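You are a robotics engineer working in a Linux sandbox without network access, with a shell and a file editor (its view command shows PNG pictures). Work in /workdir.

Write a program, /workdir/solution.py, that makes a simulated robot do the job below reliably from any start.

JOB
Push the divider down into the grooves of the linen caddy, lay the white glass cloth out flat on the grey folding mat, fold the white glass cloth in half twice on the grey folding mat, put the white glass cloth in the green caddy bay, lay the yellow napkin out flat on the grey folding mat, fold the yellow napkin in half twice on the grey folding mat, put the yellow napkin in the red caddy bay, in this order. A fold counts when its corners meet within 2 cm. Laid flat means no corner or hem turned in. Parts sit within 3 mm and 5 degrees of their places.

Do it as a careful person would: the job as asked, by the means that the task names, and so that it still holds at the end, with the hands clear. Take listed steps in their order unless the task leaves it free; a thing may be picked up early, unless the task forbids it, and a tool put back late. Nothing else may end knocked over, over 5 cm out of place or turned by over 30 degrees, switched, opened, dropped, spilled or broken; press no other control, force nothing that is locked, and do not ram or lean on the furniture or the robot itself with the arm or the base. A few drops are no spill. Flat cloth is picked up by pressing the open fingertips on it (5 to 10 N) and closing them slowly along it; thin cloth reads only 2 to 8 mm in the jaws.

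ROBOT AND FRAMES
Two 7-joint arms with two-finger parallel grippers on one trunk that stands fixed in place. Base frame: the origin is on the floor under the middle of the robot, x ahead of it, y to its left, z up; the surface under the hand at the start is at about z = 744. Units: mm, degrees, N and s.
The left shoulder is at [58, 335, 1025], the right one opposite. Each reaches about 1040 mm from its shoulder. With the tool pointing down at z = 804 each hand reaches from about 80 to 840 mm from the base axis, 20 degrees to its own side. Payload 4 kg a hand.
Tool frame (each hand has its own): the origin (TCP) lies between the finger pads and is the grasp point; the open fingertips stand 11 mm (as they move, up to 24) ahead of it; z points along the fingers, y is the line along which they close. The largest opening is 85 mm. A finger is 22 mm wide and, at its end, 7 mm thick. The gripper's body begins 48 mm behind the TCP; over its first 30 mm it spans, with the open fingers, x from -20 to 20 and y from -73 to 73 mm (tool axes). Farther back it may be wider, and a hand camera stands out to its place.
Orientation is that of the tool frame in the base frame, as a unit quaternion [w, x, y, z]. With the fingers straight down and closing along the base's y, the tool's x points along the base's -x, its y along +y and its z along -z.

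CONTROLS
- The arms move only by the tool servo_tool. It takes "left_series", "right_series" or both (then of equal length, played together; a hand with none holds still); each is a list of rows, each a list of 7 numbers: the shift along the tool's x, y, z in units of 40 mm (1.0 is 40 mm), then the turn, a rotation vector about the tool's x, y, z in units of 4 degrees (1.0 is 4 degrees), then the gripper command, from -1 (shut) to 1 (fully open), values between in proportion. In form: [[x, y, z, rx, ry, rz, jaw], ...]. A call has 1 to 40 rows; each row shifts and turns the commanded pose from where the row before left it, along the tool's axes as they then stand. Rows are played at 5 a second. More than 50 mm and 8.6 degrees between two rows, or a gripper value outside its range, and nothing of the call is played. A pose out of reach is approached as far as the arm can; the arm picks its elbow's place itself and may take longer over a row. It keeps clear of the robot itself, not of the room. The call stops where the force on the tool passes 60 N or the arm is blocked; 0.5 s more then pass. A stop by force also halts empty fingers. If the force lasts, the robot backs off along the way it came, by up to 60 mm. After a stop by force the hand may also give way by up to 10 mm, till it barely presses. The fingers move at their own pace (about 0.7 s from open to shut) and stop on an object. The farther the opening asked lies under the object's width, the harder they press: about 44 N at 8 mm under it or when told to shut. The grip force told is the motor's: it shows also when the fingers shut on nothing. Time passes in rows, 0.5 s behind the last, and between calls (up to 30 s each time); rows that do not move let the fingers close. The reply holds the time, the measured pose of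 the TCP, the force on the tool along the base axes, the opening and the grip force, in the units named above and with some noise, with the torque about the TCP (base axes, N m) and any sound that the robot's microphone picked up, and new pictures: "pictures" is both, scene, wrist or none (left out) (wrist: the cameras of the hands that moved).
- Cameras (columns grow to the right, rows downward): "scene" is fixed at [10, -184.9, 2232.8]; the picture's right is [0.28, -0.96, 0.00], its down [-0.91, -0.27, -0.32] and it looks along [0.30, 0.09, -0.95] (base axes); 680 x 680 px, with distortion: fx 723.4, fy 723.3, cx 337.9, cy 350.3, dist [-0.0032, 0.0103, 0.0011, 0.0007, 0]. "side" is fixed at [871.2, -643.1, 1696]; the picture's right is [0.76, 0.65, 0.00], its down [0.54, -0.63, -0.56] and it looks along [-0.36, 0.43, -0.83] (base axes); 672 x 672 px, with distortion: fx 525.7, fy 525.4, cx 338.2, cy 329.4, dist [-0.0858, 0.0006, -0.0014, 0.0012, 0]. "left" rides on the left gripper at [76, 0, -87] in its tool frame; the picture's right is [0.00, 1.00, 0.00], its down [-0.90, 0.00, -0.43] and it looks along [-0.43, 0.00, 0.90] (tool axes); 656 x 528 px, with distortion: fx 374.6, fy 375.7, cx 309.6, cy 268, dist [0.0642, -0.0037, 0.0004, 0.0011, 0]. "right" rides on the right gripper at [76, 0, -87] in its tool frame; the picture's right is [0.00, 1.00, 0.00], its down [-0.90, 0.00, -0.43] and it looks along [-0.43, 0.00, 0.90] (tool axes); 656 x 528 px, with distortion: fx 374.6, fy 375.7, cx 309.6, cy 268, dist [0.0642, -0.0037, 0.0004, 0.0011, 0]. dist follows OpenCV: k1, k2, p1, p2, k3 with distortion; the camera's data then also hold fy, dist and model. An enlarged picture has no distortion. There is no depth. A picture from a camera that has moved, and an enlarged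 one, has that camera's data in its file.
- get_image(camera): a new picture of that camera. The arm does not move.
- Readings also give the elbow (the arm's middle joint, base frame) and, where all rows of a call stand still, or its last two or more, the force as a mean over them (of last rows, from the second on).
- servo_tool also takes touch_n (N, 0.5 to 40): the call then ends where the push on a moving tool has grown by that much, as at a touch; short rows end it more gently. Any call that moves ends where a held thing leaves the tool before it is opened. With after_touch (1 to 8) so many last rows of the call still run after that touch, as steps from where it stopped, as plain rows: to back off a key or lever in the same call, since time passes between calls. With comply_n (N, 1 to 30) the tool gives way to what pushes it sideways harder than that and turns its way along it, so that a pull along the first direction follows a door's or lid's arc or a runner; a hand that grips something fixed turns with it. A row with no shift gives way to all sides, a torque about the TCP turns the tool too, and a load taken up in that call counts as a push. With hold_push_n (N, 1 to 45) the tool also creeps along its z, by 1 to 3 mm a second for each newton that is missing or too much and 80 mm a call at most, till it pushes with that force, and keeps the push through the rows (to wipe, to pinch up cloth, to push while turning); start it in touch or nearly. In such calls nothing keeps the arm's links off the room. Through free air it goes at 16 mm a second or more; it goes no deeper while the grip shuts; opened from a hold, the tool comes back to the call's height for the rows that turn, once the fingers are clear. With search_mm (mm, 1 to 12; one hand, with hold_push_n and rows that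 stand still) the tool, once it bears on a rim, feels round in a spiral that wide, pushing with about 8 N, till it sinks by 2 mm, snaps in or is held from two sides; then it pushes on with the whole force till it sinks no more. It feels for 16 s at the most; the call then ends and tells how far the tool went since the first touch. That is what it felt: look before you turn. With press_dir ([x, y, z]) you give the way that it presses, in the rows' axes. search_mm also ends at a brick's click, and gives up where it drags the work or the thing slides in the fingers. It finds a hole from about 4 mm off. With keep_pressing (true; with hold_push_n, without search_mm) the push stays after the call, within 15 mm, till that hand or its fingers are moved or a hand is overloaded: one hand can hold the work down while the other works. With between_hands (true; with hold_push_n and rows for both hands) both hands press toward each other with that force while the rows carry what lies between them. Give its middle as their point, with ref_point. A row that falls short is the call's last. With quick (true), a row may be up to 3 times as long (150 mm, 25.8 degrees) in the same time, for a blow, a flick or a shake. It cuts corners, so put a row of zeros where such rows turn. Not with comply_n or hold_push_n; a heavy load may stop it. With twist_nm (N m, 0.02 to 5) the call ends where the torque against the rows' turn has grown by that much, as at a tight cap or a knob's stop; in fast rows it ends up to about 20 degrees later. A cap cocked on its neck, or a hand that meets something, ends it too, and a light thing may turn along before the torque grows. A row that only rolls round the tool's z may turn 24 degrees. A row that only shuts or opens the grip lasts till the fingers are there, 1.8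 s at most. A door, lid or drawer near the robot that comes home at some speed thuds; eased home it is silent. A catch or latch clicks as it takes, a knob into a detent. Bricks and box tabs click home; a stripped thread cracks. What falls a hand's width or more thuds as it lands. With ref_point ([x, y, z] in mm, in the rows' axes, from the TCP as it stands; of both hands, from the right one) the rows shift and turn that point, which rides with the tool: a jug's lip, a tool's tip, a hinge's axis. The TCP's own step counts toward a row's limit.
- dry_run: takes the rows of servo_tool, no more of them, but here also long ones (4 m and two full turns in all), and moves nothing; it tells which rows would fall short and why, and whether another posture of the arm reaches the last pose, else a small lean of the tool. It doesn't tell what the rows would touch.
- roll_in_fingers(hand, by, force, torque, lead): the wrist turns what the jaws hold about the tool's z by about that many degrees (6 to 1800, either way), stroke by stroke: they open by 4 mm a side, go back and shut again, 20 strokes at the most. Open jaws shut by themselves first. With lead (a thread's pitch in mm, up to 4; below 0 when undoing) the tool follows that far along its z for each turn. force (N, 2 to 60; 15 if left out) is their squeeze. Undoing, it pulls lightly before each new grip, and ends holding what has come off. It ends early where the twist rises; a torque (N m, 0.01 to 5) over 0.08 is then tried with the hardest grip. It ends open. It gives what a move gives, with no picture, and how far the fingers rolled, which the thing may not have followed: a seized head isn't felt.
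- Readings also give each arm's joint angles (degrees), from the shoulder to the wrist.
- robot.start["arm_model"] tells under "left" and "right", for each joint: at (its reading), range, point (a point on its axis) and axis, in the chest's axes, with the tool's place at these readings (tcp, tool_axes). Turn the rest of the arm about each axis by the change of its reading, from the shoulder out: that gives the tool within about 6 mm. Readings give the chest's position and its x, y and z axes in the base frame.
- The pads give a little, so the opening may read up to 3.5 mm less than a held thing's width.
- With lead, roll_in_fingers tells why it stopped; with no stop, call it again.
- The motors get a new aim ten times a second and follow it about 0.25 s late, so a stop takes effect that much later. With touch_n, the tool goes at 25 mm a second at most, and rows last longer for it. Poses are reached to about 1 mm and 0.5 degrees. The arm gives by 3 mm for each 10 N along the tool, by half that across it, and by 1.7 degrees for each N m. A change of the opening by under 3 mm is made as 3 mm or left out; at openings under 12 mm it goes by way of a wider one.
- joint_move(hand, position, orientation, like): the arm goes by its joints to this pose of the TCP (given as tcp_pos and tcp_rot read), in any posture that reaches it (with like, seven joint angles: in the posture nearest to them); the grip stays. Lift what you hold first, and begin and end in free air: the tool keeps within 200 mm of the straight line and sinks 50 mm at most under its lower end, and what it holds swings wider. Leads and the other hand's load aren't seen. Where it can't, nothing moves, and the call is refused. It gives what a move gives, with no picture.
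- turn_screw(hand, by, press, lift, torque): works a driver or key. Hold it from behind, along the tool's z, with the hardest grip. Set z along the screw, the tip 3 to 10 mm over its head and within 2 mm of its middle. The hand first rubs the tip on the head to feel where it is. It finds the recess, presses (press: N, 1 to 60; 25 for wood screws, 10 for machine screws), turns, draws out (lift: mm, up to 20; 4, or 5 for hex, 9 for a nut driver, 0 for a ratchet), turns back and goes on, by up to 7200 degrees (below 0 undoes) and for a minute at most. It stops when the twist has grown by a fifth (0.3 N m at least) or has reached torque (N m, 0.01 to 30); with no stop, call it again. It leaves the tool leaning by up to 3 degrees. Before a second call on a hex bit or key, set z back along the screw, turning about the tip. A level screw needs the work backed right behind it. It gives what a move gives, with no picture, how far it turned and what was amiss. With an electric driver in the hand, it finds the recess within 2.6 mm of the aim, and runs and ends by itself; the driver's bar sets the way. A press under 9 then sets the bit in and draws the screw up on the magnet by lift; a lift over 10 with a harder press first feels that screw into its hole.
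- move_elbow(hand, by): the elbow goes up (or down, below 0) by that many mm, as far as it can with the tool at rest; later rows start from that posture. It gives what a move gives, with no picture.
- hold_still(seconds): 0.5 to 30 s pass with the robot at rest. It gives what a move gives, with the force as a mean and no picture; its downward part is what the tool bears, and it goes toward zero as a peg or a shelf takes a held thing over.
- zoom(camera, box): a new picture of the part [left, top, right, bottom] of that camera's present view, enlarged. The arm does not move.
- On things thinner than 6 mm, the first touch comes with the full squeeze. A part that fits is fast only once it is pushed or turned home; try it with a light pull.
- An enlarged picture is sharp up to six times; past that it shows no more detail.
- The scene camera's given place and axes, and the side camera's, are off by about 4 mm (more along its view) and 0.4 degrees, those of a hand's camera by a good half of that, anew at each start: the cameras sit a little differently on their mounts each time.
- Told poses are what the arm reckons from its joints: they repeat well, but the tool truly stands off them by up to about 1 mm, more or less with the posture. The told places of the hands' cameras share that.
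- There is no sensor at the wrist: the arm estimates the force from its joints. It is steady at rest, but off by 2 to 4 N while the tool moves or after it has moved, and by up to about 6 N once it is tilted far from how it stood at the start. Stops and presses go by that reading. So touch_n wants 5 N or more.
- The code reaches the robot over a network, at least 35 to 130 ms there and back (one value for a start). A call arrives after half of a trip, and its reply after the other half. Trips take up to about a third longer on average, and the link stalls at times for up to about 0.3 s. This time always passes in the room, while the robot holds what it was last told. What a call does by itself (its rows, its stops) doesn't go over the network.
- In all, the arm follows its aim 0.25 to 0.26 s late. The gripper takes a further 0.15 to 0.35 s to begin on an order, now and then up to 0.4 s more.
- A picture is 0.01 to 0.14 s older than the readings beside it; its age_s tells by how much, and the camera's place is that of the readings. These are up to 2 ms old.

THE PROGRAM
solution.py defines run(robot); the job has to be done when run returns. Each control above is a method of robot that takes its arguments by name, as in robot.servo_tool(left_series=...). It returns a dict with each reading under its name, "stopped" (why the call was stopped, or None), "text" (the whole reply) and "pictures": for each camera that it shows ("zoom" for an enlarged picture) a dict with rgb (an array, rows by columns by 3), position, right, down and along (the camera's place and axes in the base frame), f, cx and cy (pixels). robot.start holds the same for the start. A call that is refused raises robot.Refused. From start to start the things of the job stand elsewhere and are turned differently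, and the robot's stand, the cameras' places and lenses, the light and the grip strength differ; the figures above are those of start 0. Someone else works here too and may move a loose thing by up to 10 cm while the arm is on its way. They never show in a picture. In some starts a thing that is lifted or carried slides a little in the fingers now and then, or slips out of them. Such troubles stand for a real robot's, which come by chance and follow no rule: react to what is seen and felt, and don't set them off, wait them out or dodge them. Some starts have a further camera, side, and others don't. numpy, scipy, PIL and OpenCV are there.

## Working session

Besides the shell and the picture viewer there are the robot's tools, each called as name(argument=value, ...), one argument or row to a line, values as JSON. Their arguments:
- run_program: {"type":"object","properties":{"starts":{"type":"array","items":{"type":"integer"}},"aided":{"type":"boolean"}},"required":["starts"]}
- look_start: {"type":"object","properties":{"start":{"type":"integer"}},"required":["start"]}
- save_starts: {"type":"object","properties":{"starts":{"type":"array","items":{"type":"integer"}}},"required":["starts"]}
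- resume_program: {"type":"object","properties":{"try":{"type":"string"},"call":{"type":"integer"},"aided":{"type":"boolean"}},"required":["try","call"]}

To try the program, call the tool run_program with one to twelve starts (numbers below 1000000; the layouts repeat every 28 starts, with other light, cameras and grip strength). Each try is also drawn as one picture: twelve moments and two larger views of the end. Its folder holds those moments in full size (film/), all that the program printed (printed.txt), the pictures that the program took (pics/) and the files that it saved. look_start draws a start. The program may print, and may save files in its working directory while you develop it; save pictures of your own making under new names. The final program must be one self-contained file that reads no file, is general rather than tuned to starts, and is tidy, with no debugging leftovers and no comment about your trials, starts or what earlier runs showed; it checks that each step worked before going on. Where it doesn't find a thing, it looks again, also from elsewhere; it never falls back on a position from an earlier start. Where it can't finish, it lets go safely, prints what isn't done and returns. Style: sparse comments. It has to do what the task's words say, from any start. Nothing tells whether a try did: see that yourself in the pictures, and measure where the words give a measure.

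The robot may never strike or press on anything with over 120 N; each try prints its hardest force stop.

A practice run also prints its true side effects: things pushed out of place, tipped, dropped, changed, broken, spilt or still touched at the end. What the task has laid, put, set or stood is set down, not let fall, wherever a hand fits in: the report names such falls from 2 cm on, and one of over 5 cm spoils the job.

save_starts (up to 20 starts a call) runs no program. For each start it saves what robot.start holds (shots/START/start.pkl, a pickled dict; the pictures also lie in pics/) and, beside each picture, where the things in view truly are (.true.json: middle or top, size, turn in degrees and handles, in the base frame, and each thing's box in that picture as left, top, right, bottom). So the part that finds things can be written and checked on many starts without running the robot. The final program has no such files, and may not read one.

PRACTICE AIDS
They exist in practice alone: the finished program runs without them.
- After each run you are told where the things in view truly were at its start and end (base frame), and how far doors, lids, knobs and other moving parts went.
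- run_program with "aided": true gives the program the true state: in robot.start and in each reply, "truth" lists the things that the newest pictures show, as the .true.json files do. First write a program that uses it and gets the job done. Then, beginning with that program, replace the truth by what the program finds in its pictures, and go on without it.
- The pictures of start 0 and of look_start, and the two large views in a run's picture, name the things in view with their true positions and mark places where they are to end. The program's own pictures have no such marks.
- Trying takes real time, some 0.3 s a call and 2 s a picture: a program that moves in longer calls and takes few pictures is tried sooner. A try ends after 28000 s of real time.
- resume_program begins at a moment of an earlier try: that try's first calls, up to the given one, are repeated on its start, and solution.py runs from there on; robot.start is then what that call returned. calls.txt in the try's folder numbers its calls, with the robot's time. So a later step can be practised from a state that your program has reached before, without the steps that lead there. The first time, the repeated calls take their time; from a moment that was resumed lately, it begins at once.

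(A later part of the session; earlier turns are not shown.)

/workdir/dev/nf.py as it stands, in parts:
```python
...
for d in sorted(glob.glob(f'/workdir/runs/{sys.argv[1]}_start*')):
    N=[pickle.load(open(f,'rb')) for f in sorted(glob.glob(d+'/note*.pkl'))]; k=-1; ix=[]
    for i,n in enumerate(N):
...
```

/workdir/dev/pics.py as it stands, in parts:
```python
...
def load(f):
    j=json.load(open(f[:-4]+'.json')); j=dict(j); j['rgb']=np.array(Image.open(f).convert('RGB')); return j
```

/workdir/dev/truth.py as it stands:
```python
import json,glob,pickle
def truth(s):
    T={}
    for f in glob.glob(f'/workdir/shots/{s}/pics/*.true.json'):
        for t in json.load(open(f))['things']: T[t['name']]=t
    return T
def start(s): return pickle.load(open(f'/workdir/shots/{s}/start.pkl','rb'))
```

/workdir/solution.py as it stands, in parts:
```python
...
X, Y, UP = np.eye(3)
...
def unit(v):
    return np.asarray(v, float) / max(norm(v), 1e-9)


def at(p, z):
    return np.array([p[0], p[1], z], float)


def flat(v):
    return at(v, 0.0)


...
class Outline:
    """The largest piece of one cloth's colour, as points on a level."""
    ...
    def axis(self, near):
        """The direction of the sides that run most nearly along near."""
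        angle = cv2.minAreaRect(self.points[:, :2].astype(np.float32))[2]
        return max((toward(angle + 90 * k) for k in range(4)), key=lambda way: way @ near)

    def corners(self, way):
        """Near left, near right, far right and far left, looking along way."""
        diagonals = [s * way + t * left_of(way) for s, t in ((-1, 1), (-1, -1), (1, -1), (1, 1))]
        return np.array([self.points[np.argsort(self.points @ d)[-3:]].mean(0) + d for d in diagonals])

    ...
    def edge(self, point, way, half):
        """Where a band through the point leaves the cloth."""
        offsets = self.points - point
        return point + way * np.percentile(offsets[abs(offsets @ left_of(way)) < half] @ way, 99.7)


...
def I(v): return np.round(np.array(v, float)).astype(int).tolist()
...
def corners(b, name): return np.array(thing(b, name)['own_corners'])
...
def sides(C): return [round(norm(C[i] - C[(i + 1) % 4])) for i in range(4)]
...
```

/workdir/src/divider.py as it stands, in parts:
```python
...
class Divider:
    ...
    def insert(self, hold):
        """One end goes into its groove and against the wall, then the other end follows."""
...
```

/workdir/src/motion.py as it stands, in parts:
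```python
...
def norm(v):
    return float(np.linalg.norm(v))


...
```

View /workdir/pics/m.png

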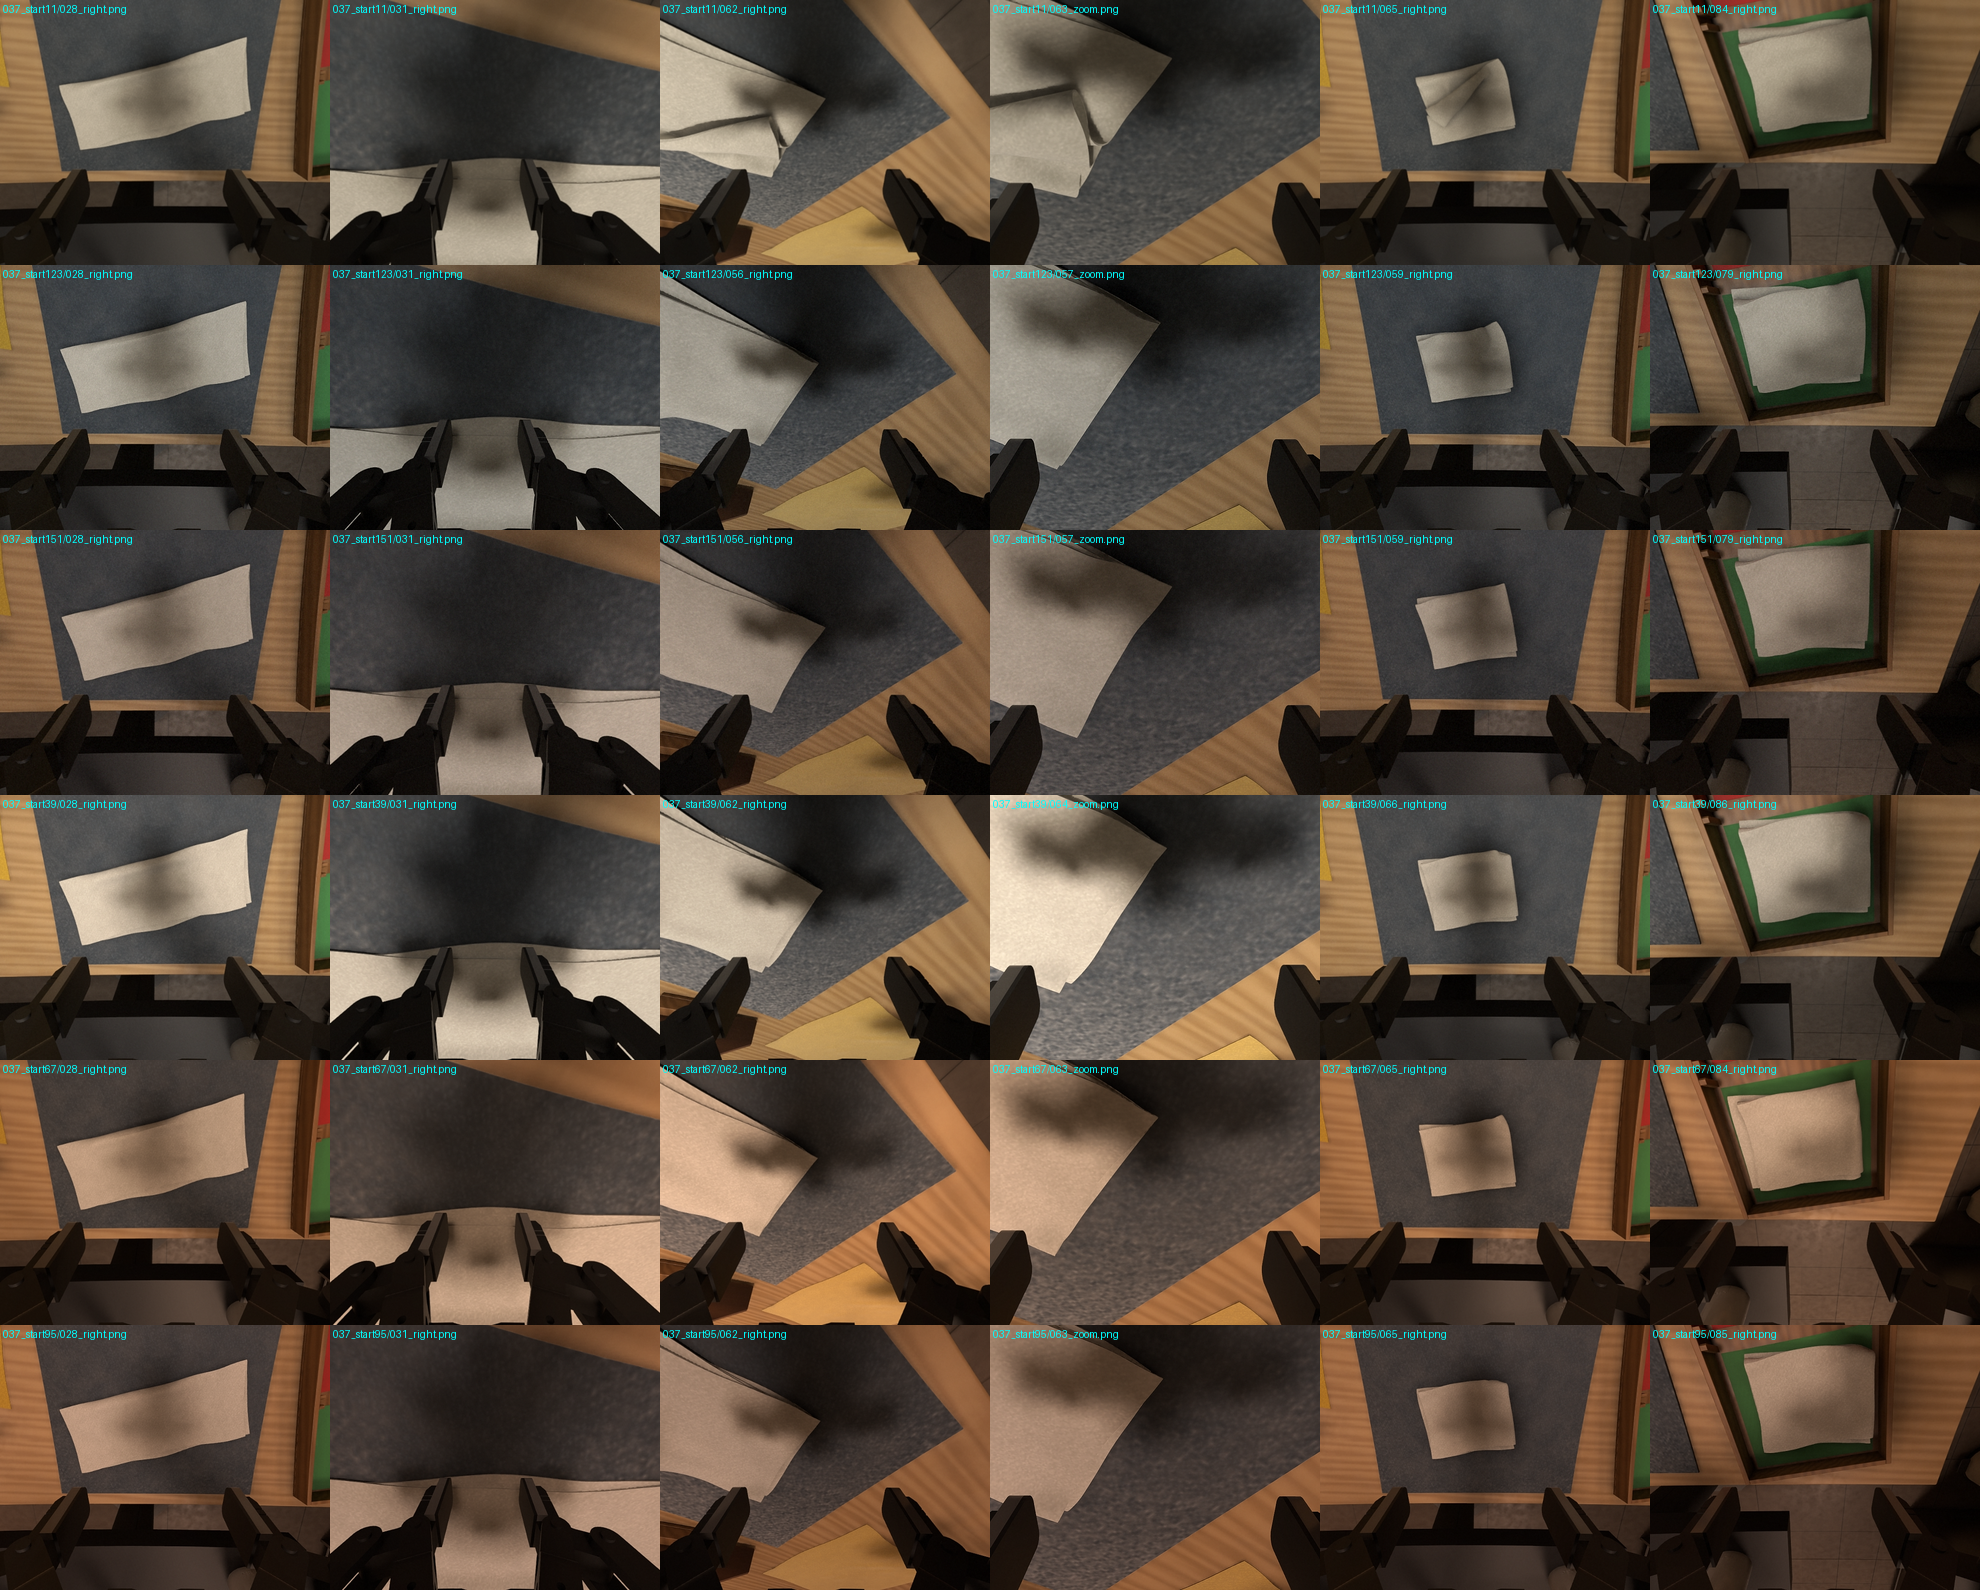

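```bash
cd /workdir && cat > dev/lay28.py <<'E'
import sys; sys.path.insert(0,'dev')
from truth import *
import numpy as np
from PIL import Image, ImageDraw
M=Image.new('RGB',(7*290,4*190),'white')
for s in range(28):
    t=truth(s); m=np.array(t['grey folding mat']['top'][:2])
    im=Image.new('RGB',(290,190),'white'); d=ImageDraw.Draw(im)
    P=lambda p:(150-p[1]*0.18,185-p[0]*0.18)
    def rect(c,size,yaw,col,fill=None):
        a=np.radians(yaw); R=np.array([[np.cos(a),-np.sin(a)],[np.sin(a),np.cos(a)]])
        pts=[np.array(c[:2])+R@(np.array(q)*np.array(size[:2])/2) for q in((1,1),(1,-1),(-1,-1),(-1,1))]
        d.polygon([P(p) for p in pts],outline=col,fill=fill); return np.array(pts)
    rect(m,(350,430),0,'black',(160,160,160))
    c=t['linen caddy']; pts=rect(c['centre'],c['size'],c['yaw'],'brown')
    for n,col in(('green caddy bay','green'),('red caddy bay','red')):
        if n in t: rect(t[n]['top'],t[n]['size'],t[n]['yaw'],col,col)
    r=t.get('slotted rest',t['divider']); rect(r['centre'],(100,60),r['yaw'],'blue')
    for n,col in(('white glass cloth','black'),('yellow napkin','orange')):
        if n in t: d.polygon([P(p) for p in t[n]['own_corners']],outline=col)
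    for y in(335,-335): x_,y_=P((58,y)); d.ellipse([x_-3,y_-3,x_+3,y_+3],fill='black')
    d.text((3,3),str(s),fill='red'); M.paste(im,(s%7*290,s//7*190))
    print(s,np.round(m).astype(int),'gap',round(m[1]-215-pts[:,1].max()),'caddy',np.round(np.array(c['centre'][:2])-m).astype(int),round(c['yaw']),'rest',np.round(np.array(r['centre'][:2])-m).astype(int),round(r['yaw']),'yel ymin',round(np.array(t['yellow napkin']['own_corners'])[:,1].min()-m[1]))
M.save('pics/m.png')
E
python3 dev/lay28.py
```

```text
0 [535 -45] gap 58 caddy [  20 -398] 88 rest [223  78] -91 yel ymin 174
1 [ 535 -195] gap 34 caddy [  30 -388] -84 rest [247  58] -112 yel ymin 226
2 [ 485 -145] gap 31 caddy [  45 -385] -96 rest [249  16] -87 yel ymin 168
3 [585 -95] gap 0 caddy [  35 -373] 78 rest [232  59] -87 yel ymin 181
4 [585 -95] gap 14 caddy [  59 -357] -87 rest [252  66] -100 yel ymin 189
5 [585 -95] gap 40 caddy [  47 -397] -97 rest [246  29] -92 yel ymin 174
6 [485 -95] gap 6 caddy [  33 -437] -173 rest [261  36] -74 yel ymin 228
7 [535 -45] gap 48 caddy [  46 -398] -95 rest [220 -30] -82 yel ymin 185
8 [ 435 -195] gap 44 caddy [  49 -384] -92 rest [227  40] -79 yel ymin 190
9 [485   5] gap 40 caddy [  31 -383] -87 rest [221 -39] -92 yel ymin 196
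10 [485 -95] gap 13 caddy [  39 -370] -83 rest [226  15] -93 yel ymin 192
11 [485 -95] gap 25 caddy [  43 -391] -80 rest [230  76] -75 yel ymin 261
12 [535 -45] gap 36 caddy [  57 -373] -91 rest [206   0] -90 yel ymin 161
13 [435 -95] gap 23 caddy [  44 -389] -80 rest [223 -17] -103 yel ymin 226
14 [ 585 -145] gap 36 caddy [  16 -373] -89 rest [211  63] -90 yel ymin 250
15 [485 -45] gap 38 caddy [  54 -385] -94 rest [231  -4] -82 yel ymin 222
16 [485   5] gap 36 caddy [  39 -386] -95 rest [209 -85] -91 yel ymin 171
17 [585 -95] gap 44 caddy [  43 -391] -94 rest [220 -23] -93 yel ymin 188
18 [585   5] gap 8 caddy [  39 -439] -173 rest [232  78] -85 yel ymin 148
19 [535 -45] gap 51 caddy [  38 -394] -93 rest [222  55] -94 yel ymin 240
20 [ 535 -145] gap 24 caddy [  44 -371] -94 rest [229 -40] -90 yel ymin 169
21 [535 -45] gap 29 caddy [  60 -366] -89 rest [230  82] -94 yel ymin 157
22 [485 -95] gap 70 caddy [  29 -460] -108 rest [248  74] -79 yel ymin 215
23 [485 -95] gap 4 caddy [  71 -428] -177 rest [229  41] -95 yel ymin 222
24 [ 485 -145] gap 46 caddy [  38 -393] -86 rest [229  44] -97 yel ymin 159
25 [535 -45] gap 26 caddy [  37 -402] 77 rest [215  89] -95 yel ymin 122
26 [535 -45] gap 51 caddy [  40 -414] -99 rest [217  80] -90 yel ymin 214
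27 [ 435 -195] gap 31 caddy [  58 -368] -89 rest [212 -43] -97 yel ymin 164
```

View /workdir/pics/m.png

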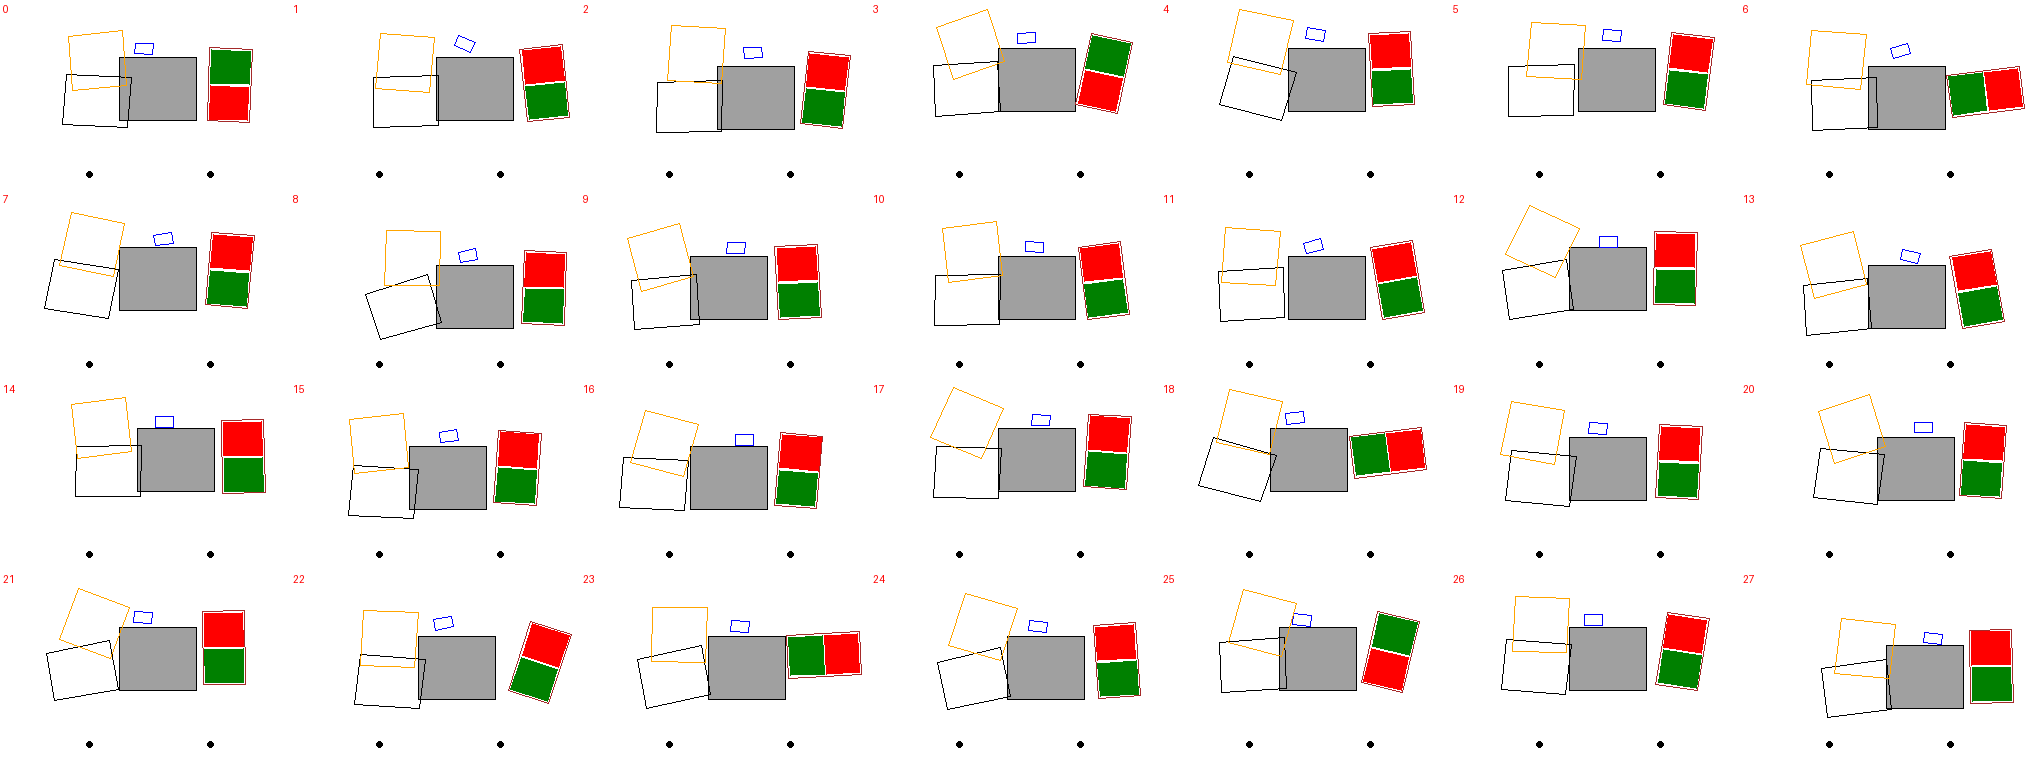

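```bash
cd /workdir && cat dev/e31.py | cut -c1-220; grep -n "def grab5" -A22 dev/b31.py | cut -c1-220;  python3 - <<'E'
from PIL import Image
import glob,pickle,numpy as np
a=Image.open('runs/037_start11/pics/063_zoom.png'); print(a.size)
ims=[a]
for f in ['runs/046_start18/close_yellow_fold.pkl','runs/046_start14/close_yellow_fold.pkl','runs/046_start16/close_yellow_fold.pkl']:
    d=pickle.load(open(f,'rb')); ims.append(Image.fromarray(np.asarray(d['picture']['rgb']).astype('uint8')))
M=Image.new('RGB',(1400,1100))
for k,i in enumerate(ims): M.paste(i.resize((700,550)),(k%2*700,k//2*550))
M.save('pics/m.png')
E
```

```text
def run(robot):
    b = Arms(robot); k = startno() // 28 % 6; name = 'white'
    mat = np.array(thing(b, 'mat')['top'])
    b.unwind()
    fold1(b, name, mat, 280, 360, 46, 14, 742)
    C = corners(b, name); v = unit(flat(C[1] + C[2] - C[0] - C[3])); u = np.cross(UP, v)
    slide(b, {'right': (C.mean(0) + u * 75, u * 8)})
    gaps(b, name, 'slid')
    look(b, mat)
    v, u = grab5(b, name, mat, 9.5, [23, 12][k % 2], 4, [5, 12][k % 2])
    fold2m(b, name, v, u)
    b.travel({'left': (np.array([mat[0] - 50, mat[1] + 330, 950]), upright(180))})
    for i in range(2):
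        deck(b, name, v, u, 752, 'DECK')
    C = corners(b, name)
    b.travel({'right': (at(C.mean(0), 850), leaned(upright(40), toward(220), 15), 85)}, 850); b.call('get_image', camera='right')
    b.call('zoom', camera='right', box=[160, 130, 460, 430])
    look(b, mat)
    carry2(b, name, mat, v, u, 'green', 'scoop')
    d = toward(thing(b, 'linen')['yaw']); d = d * np.sign(d @ v)
    deck(b, name, d, np.cross(UP, d), 756, 'BAY')
    B = np.array(thing(b, 'green')['top'])
    b.travel({'right': (at(B - X * 20, 960), upright(180), 85)}); b.call('get_image', camera='right')
7:def grab5(b, name, mat, over, sinset, soff, limit, w=46, F=8):
8-    C = corners(b, name); v = unit(flat(C[1] + C[2] - C[0] - C[3])); u = np.cross(UP, v)
9-    Q = outline(b, mat, 746); c = at(C.mean(0), 746); eo = ((C[2] + C[3]) / 2 - c) @ v - 1
10-    t = (Q[abs((Q - c) @ v) < 25] - c) @ u; lo, hi = np.percentile(t, 0.3), t.max()
11-    E = c + u * lo + v * eo
12-    f0 = upright(heading(-u) + 180); fl = leaned(upright(heading(u) + 180), u, 4)
13-    b.travel({'right': (E + UP * 18 - ahead(w) * f0[:, 2], f0, w)}, 830); b.call('get_image', camera='right')
14-    e = edge_seen(b, E, u, v) / 2; E = E + u * e
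15-    S = c + u * (hi + e - sinset) + v * soff + UP * 2
16-    p = E + u * (over - 11)
17-    pinch_any(b, {'left': (S, S, fl, w), 'right': (p, p, f0, w)}, F)
18-    for d in (-4, 4):
19-        if b.width('left') < limit: break
20-        unpinch(b, 'left'); pinch_any(b, {'left': (S + v * d, S + v * d, fl, w)}, F)
21-    return v, u
22-
23-def closeup(b, p, way, dist=150, down=42, zoom=True):
24-    goal = aim(b, 'right', p, way, dist, down)
25-    b.travel({'right': goal}, 850); r = b.call('get_image', camera='right')
26-
27-def deck(b, name, v, u, z, tag, F=5):
28-    C = corners(b, name); D = flat(C[1] - C[0]); spread = max(norm(p - q) for p in C for q in C)
29-    if spread < 13: return
(656, 527)
```

View /workdir/pics/m.png

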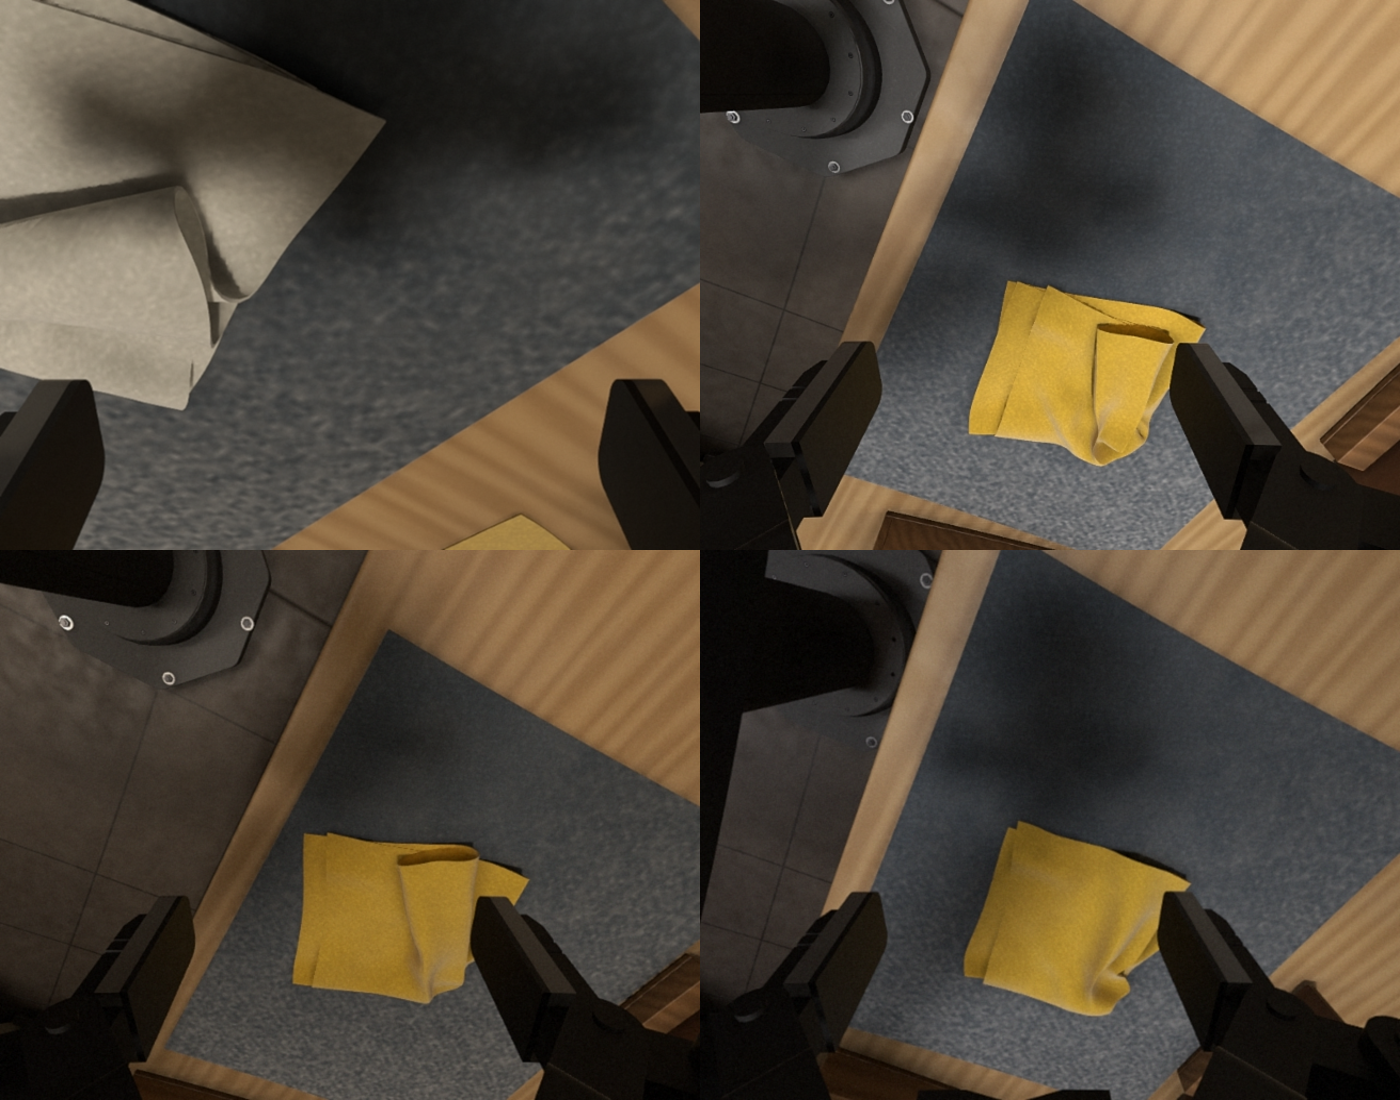

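```bash
cd /workdir && cat > dev/opt.py <<'E'
import sys; sys.path.insert(0,'dev')
from truth import *
import numpy as np
from scipy.optimize import minimize
def local(C):
    C=np.array(C,float)[:,:2]; C=C-C.mean(0); y=C[0]+C[3]-C[1]-C[2]; y/=np.linalg.norm(y); return C@np.array([[y[1],-y[0]],y]).T
def refl(P,a,b):
    d=(b-a)/np.linalg.norm(b-a); Q=P-a; return a+2*np.outer(Q@d,d)-Q
for name in('white glass cloth','yellow napkin'):
    L=np.array([local(truth(s)[name]['own_corners']) for s in range(28)])
    C=np.median(L,0); print(name,np.round(C,1).tolist(),'sd',np.round(L.std(0),1).tolist())
    def fold(dL,dR,e,s,show=False):
        A=(C[0]+C[3])/2+[dL,0]; B=(C[1]+C[2])/2+[dR,0]; D=C.copy(); D[2:]=refl(C[2:],A,B)
        m=D.mean(0); v=(B-A)/np.linalg.norm(B-A); u=np.array([-v[1],v[0]])
        E=m+v*e; S=m+u*((A-m)@u)+v*s; F=D.copy(); F[1:3]=refl(D[1:3],E,S)
        G=(F-F.mean(0))@np.array([-v,-u]).T
        sp=max(np.linalg.norm(p-q) for p in F for q in F)
        if show: print((dL,dR,e,s),'gapL',np.round([(D[3]-D[0])@u,(D[3]-D[0])@v]),'gapR',np.round([(D[2]-D[1])@u,(D[2]-D[1])@v]),'a',np.round(G[:,0]),'b',np.round(G[:,1]),'spread',round(sp,1))
        return sp
    r=minimize(lambda p:fold(*p),[1,-1,0,0],method='Nelder-Mead'); fold(*np.round(r.x,1),True)
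    for p in((0,0,0,0),(0,0,5,5),(0,0,4,3),(0,0,0,4),(3,-3,0,0),(3,-3,2,4),(3,-3,4,4),(5,-5,0,0),(5,-5,3,3),(5,-5,0,4),(-5,0,6,4)): fold(*p,True)
E
python3 dev/opt.py; cat dev/shape.py | head -40
```

```text
white glass cloth [[-139.7, 184.7], [-140.0, -175.9], [140.0, -185.1], [139.7, 176.3]] sd [[2.3, 1.9], [1.2, 1.2], [1.2, 1.4], [2.3, 1.4]]
(np.float64(2.4), np.float64(-1.9), np.float64(0.1), np.float64(0.1)) gapL [5. 5.] gapR [-4.  6.] a [ 3. -3.  3. -2.] b [ 2. -2.  2. -3.] spread 7.0
(0, 0, 0, 0) gapL [0. 8.] gapR [0. 9.] a [ 4. -5.  5. -4.] b [-0.  0.  0. -0.] spread 9.2
(0, 0, 5, 5) gapL [0. 8.] gapR [0. 9.] a [  9. -10.  -0.   1.] b [-0.  0.  0. -0.] spread 18.8
(0, 0, 4, 3) gapL [0. 8.] gapR [0. 9.] a [ 8. -9.  1. -0.] b [-1.  1.  1. -1.] spread 17.0
(0, 0, 0, 4) gapL [0. 8.] gapR [0. 9.] a [ 4. -5.  4. -4.] b [ 5. -5. -5.  5.] spread 13.3
(3, -3, 0, 0) gapL [6. 4.] gapR [-6.  5.] a [ 2. -2.  2. -2.] b [ 3. -3.  3. -3.] spread 7.5
(3, -3, 2, 4) gapL [6. 4.] gapR [-6.  5.] a [ 4. -4.  0.  0.] b [ 5. -5.  1. -1.] spread 13.6
(3, -3, 4, 4) gapL [6. 4.] gapR [-6.  5.] a [ 6. -6. -2.  2.] b [ 3. -3.  3. -3.] spread 13.4
(5, -5, 0, 0) gapL [10.  1.] gapR [-10.   1.] a [ 0. -1.  1. -0.] b [ 5. -5.  5. -5.] spread 10.4
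(5, -5, 3, 3) gapL [10.  1.] gapR [-10.   1.] a [ 3. -4. -2.  3.] b [ 5. -5.  5. -5.] spread 12.0
(5, -5, 0, 4) gapL [10.  1.] gapR [-10.   1.] a [ 0. -1.  1. -0.] b [ 10. -10.  -0.   0.] spread 20.0
(-5, 0, 6, 4) gapL [-10.  12.] gapR [ 0. 13.] a [ 12. -13.   0.  -0.] b [-8.  2.  3.  2.] spread 26.7
yellow napkin [[-151.6, 154.2], [-151.8, -148.0], [151.8, -154.3], [151.6, 148.1]] sd [[0.2, 0.3], [0.2, 0.3], [0.2, 0.2], [0.2, 0.3]]
(np.float64(1.6), np.float64(-1.5), np.float64(-0.1), np.float64(0.1)) gapL [3. 3.] gapR [-3.  3.] a [ 1. -1.  2. -2.] b [ 2. -2.  1. -1.] spread 4.4
(0, 0, 0, 0) gapL [-0.  6.] gapR [-0.  6.] a [ 3. -3.  3. -3.] b [-0.  0.  0. -0.] spread 6.3
(0, 0, 5, 5) gapL [-0.  6.] gapR [-0.  6.] a [ 8. -8. -2.  2.] b [-0.  0.  0. -0.] spread 16.2
(0, 0, 4, 3) gapL [-0.  6.] gapR [-0.  6.] a [ 7. -7. -1.  1.] b [-1.  1.  1. -1.] spread 14.3
(0, 0, 0, 4) gapL [-0.  6.] gapR [-0.  6.] a [ 3. -3.  3. -3.] b [ 4. -4. -4.  4.] spread 10.0
(3, -3, 0, 0) gapL [6. 0.] gapR [-6.  0.] a [ 0. -0.  0. -0.] b [ 3. -3.  3. -3.] spread 6.2
(3, -3, 2, 4) gapL [6. 0.] gapR [-6.  0.] a [ 2. -2. -2.  2.] b [ 5. -5.  1. -1.] spread 10.7
(3, -3, 4, 4) gapL [6. 0.] gapR [-6.  0.] a [ 4. -4. -4.  4.] b [ 3. -3.  3. -3.] spread 10.0
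(5, -5, 0, 0) gapL [10. -4.] gapR [-10.  -4.] a [-2.  2. -2.  2.] b [ 5. -5.  5. -5.] spread 10.9
(5, -5, 3, 3) gapL [10. -4.] gapR [-10.  -4.] a [ 1. -1. -5.  5.] b [ 5. -5.  5. -5.] spread 14.2
(5, -5, 0, 4) gapL [10. -4.] gapR [-10.  -4.] a [-2.  2. -2.  2.] b [ 9. -9.  1. -1.] spread 18.2
(-5, 0, 6, 4) gapL [-10.  11.] gapR [ 0. 11.] a [ 12. -12.  -0.   0.] b [-7.  2.  2.  3.] spread 24.9
import sys; sys.path.insert(0,'/workdir/dev')
from truth import *
exec(open('/workdir/dev/motion.py').read()); exec(open('/workdir/dev/view.py').read())
np.set_printoptions(linewidth=200,precision=1,suppress=True)
ts=np.linspace(.03,.97,17)
for name in ('white glass cloth','yellow napkin'):
    prof={i:[] for i in range(4)}
    for s in range(28):
        T=truth(s); st=start(s); C=np.array(T[name]['own_corners'])
        for cam in ('left','side','scene'):
            if cam not in st['pictures']: continue
            v=View(st['pictures'][cam]); L=np.log(v.rgb.astype(np.float32)+4)
            f=L[...,2]-L[...,0] if name[0]=='w' else L[...,1]-L[...,2]
            for i in range(4):
                p,q=C[i],C[(i+1)%4]
                if min(p[2],q[2])<739: continue
                out=np.cross(unit(q-p),UP); r=np.arange(-45,45,.5)
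                G=p+(q-p)*ts[:,None,None]+out*r[None,:,None]; px=v.pixels(G)
                if px.min()<2 or px[...,0].max()>v.rgb.shape[1]-2 or px[...,1].max()>v.rgb.shape[0]-2: continue
                g=sum(v.sample(f,G+unit(q-p)*k) for k in (-4,-2,0,2,4))/5
                d=-ndimage.gaussian_filter1d(g,4,axis=1,order=1); e=r[d.argmax(1)]
                e=e-np.interp(ts,[ts[0],ts[-1]],[e[0],e[-1]])
                if np.abs(np.diff(e,2)).max()<7: prof[i].append(e)
    print(name)
    for i in range(4):
        P=np.array(prof[i]); print(' edge',i,(i+1)%4,len(P),np.median(P,0) if len(P) else None)
```

```bash
cd /workdir && cat > dev/f1.py <<'E'
import sys,glob,pickle; sys.path.insert(0,'/workdir')
from solution import *
for run in sys.argv[1:]:
  for d in sorted(glob.glob(f'runs/{run}_start*')):
    N=[pickle.load(open(f,'rb')) for f in sorted(glob.glob(d+'/note*.pkl'))]
    N=[n for n in N if 'view' in n]
    for a,b in zip(N,N[1:]):
        if a['colour']==b['colour'] and norm(a['C'][0]-a['C'][3])>200 and norm(b['C'][0]-b['C'][3])<60:
            o=Outline.__new__(Outline); o.points=a['points'].astype(float); E=o.corners(o.axis(X)); C=a['C']; half=140 if a['colour']=='white' else 151
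            line=unit(E[3]-E[2]); L=E[3]+unit(E[0]-E[3])*(half-3); R=E[2]+unit(E[1]-E[2])*half
            dl=(L-(C[0]+C[3])/2)@unit(C[3]-C[0]); dr=(R-(C[1]+C[2])/2)@unit(C[2]-C[1])
            eL=o.edge(at(L,745),line,8); eR=o.edge(at(R,745),-line,8)
            D=b['C']; v=unit(flat(D[1]+D[2]-D[0]-D[3])); M=np.array([np.cross(UP,v),v]).T
            print(d[5:].ljust(12),a['colour'][0],'sides',sides(C),'diag',round(norm(C[0]-C[2])-norm(C[1]-C[3])),'dL %.1f dR %.1f'%(dl,dr),'inset %.0f %.0f'%((eL-L)@line+19,(R-eR)@line+19),'gapL',I((D[3]-D[0])@M),'gapR',I((D[2]-D[1])@M),'len',sides(D)[0],sides(D)[2])
E
python3 dev/f1.py 045 046
```

```text
045_start16  w sides [350, 272, 361, 273] diag 17 dL 2.6 dR -1.2 inset 18 24 gapL [6, 11] gapR [4, 12] len 358 359
045_start16  y sides [293, 296, 303, 296] diag 6 dL 1.0 dR -1.4 inset 15 24 gapL [9, 4] gapR [0, 6] len 301 302
045_start19  w sides [351, 264, 361, 275] diag 13 dL 3.3 dR -5.0 inset 17 22 gapL [4, 11] gapR [7, 14] len 356 359
045_start19  y sides [285, 300, 301, 295] diag 5 dL -0.3 dR -1.3 inset 15 26 gapL [6, 4] gapR [5, 9] len 298 302
045_start3   w sides [345, 276, 361, 274] diag 10 dL 1.7 dR -0.1 inset 17 25 gapL [7, 11] gapR [8, 13] len 357 359
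045_start3   y sides [295, 296, 302, 288] diag 8 dL -3.2 dR -3.7 inset 16 24 gapL [10, 5] gapR [2, 7] len 300 302
045_start8   w sides [348, 270, 361, 277] diag 17 dL 3.5 dR -3.2 inset 16 23 gapL [7, 9] gapR [3, 13] len 355 359
045_start8   y sides [287, 298, 302, 294] diag 2 dL -0.9 dR -1.5 inset 15 24 gapL [7, 3] gapR [-1, 7] len 299 303
046_start12  w sides [352, 270, 344, 269] diag 8 dL -0.0 dR -5.6 inset 18 26 gapL [-4, 7] gapR [5, 12] len 353 357
046_start12  y sides [295, 300, 300, 300] diag 10 dL 1.6 dR -3.4 inset 15 25 gapL [6, 5] gapR [5, 9] len 298 303
046_start14  w sides [352, 273, 356, 274] diag 9 dL 3.2 dR -1.7 inset 17 26 gapL [2, 6] gapR [5, 10] len 353 358
046_start14  y sides [283, 297, 303, 297] diag 7 dL 1.7 dR -2.2 inset 16 24 gapL [7, 4] gapR [0, 6] len 300 302
046_start16  w sides [345, 271, 360, 276] diag 19 dL 3.6 dR -2.1 inset 16 24 gapL [6, 11] gapR [4, 13] len 356 358
046_start16  y sides [284, 295, 302, 297] diag 4 dL 1.0 dR -2.3 inset 17 24 gapL [10, 2] gapR [2, 6] len 299 302
046_start18  w sides [340, 272, 361, 272] diag 7 dL 1.7 dR -3.3 inset 19 25 gapL [-3, 7] gapR [3, 14] len 353 360
046_start18  y sides [281, 297, 302, 297] diag 5 dL 0.7 dR -3.8 inset 17 25 gapL [8, 2] gapR [-2, 7] len 298 303
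046_start3   w sides [342, 275, 361, 272] diag 5 dL 0.5 dR 0.1 inset 18 24 gapL [-6, 8] gapR [6, 14] len 354 360
046_start3   y sides [298, 295, 290, 293] diag 13 dL -1.0 dR -4.6 inset 14 25 gapL [13, 8] gapR [1, 5] len 301 298
046_start6   w sides [339, 272, 355, 272] diag 4 dL 0.8 dR -0.6 inset 24 25 gapL [-3, 9] gapR [6, 12] len 353 357
046_start6   y sides [285, 298, 303, 299] diag 5 dL 1.3 dR -1.2 inset 17 24 gapL [4, 4] gapR [2, 8] len 298 302
```

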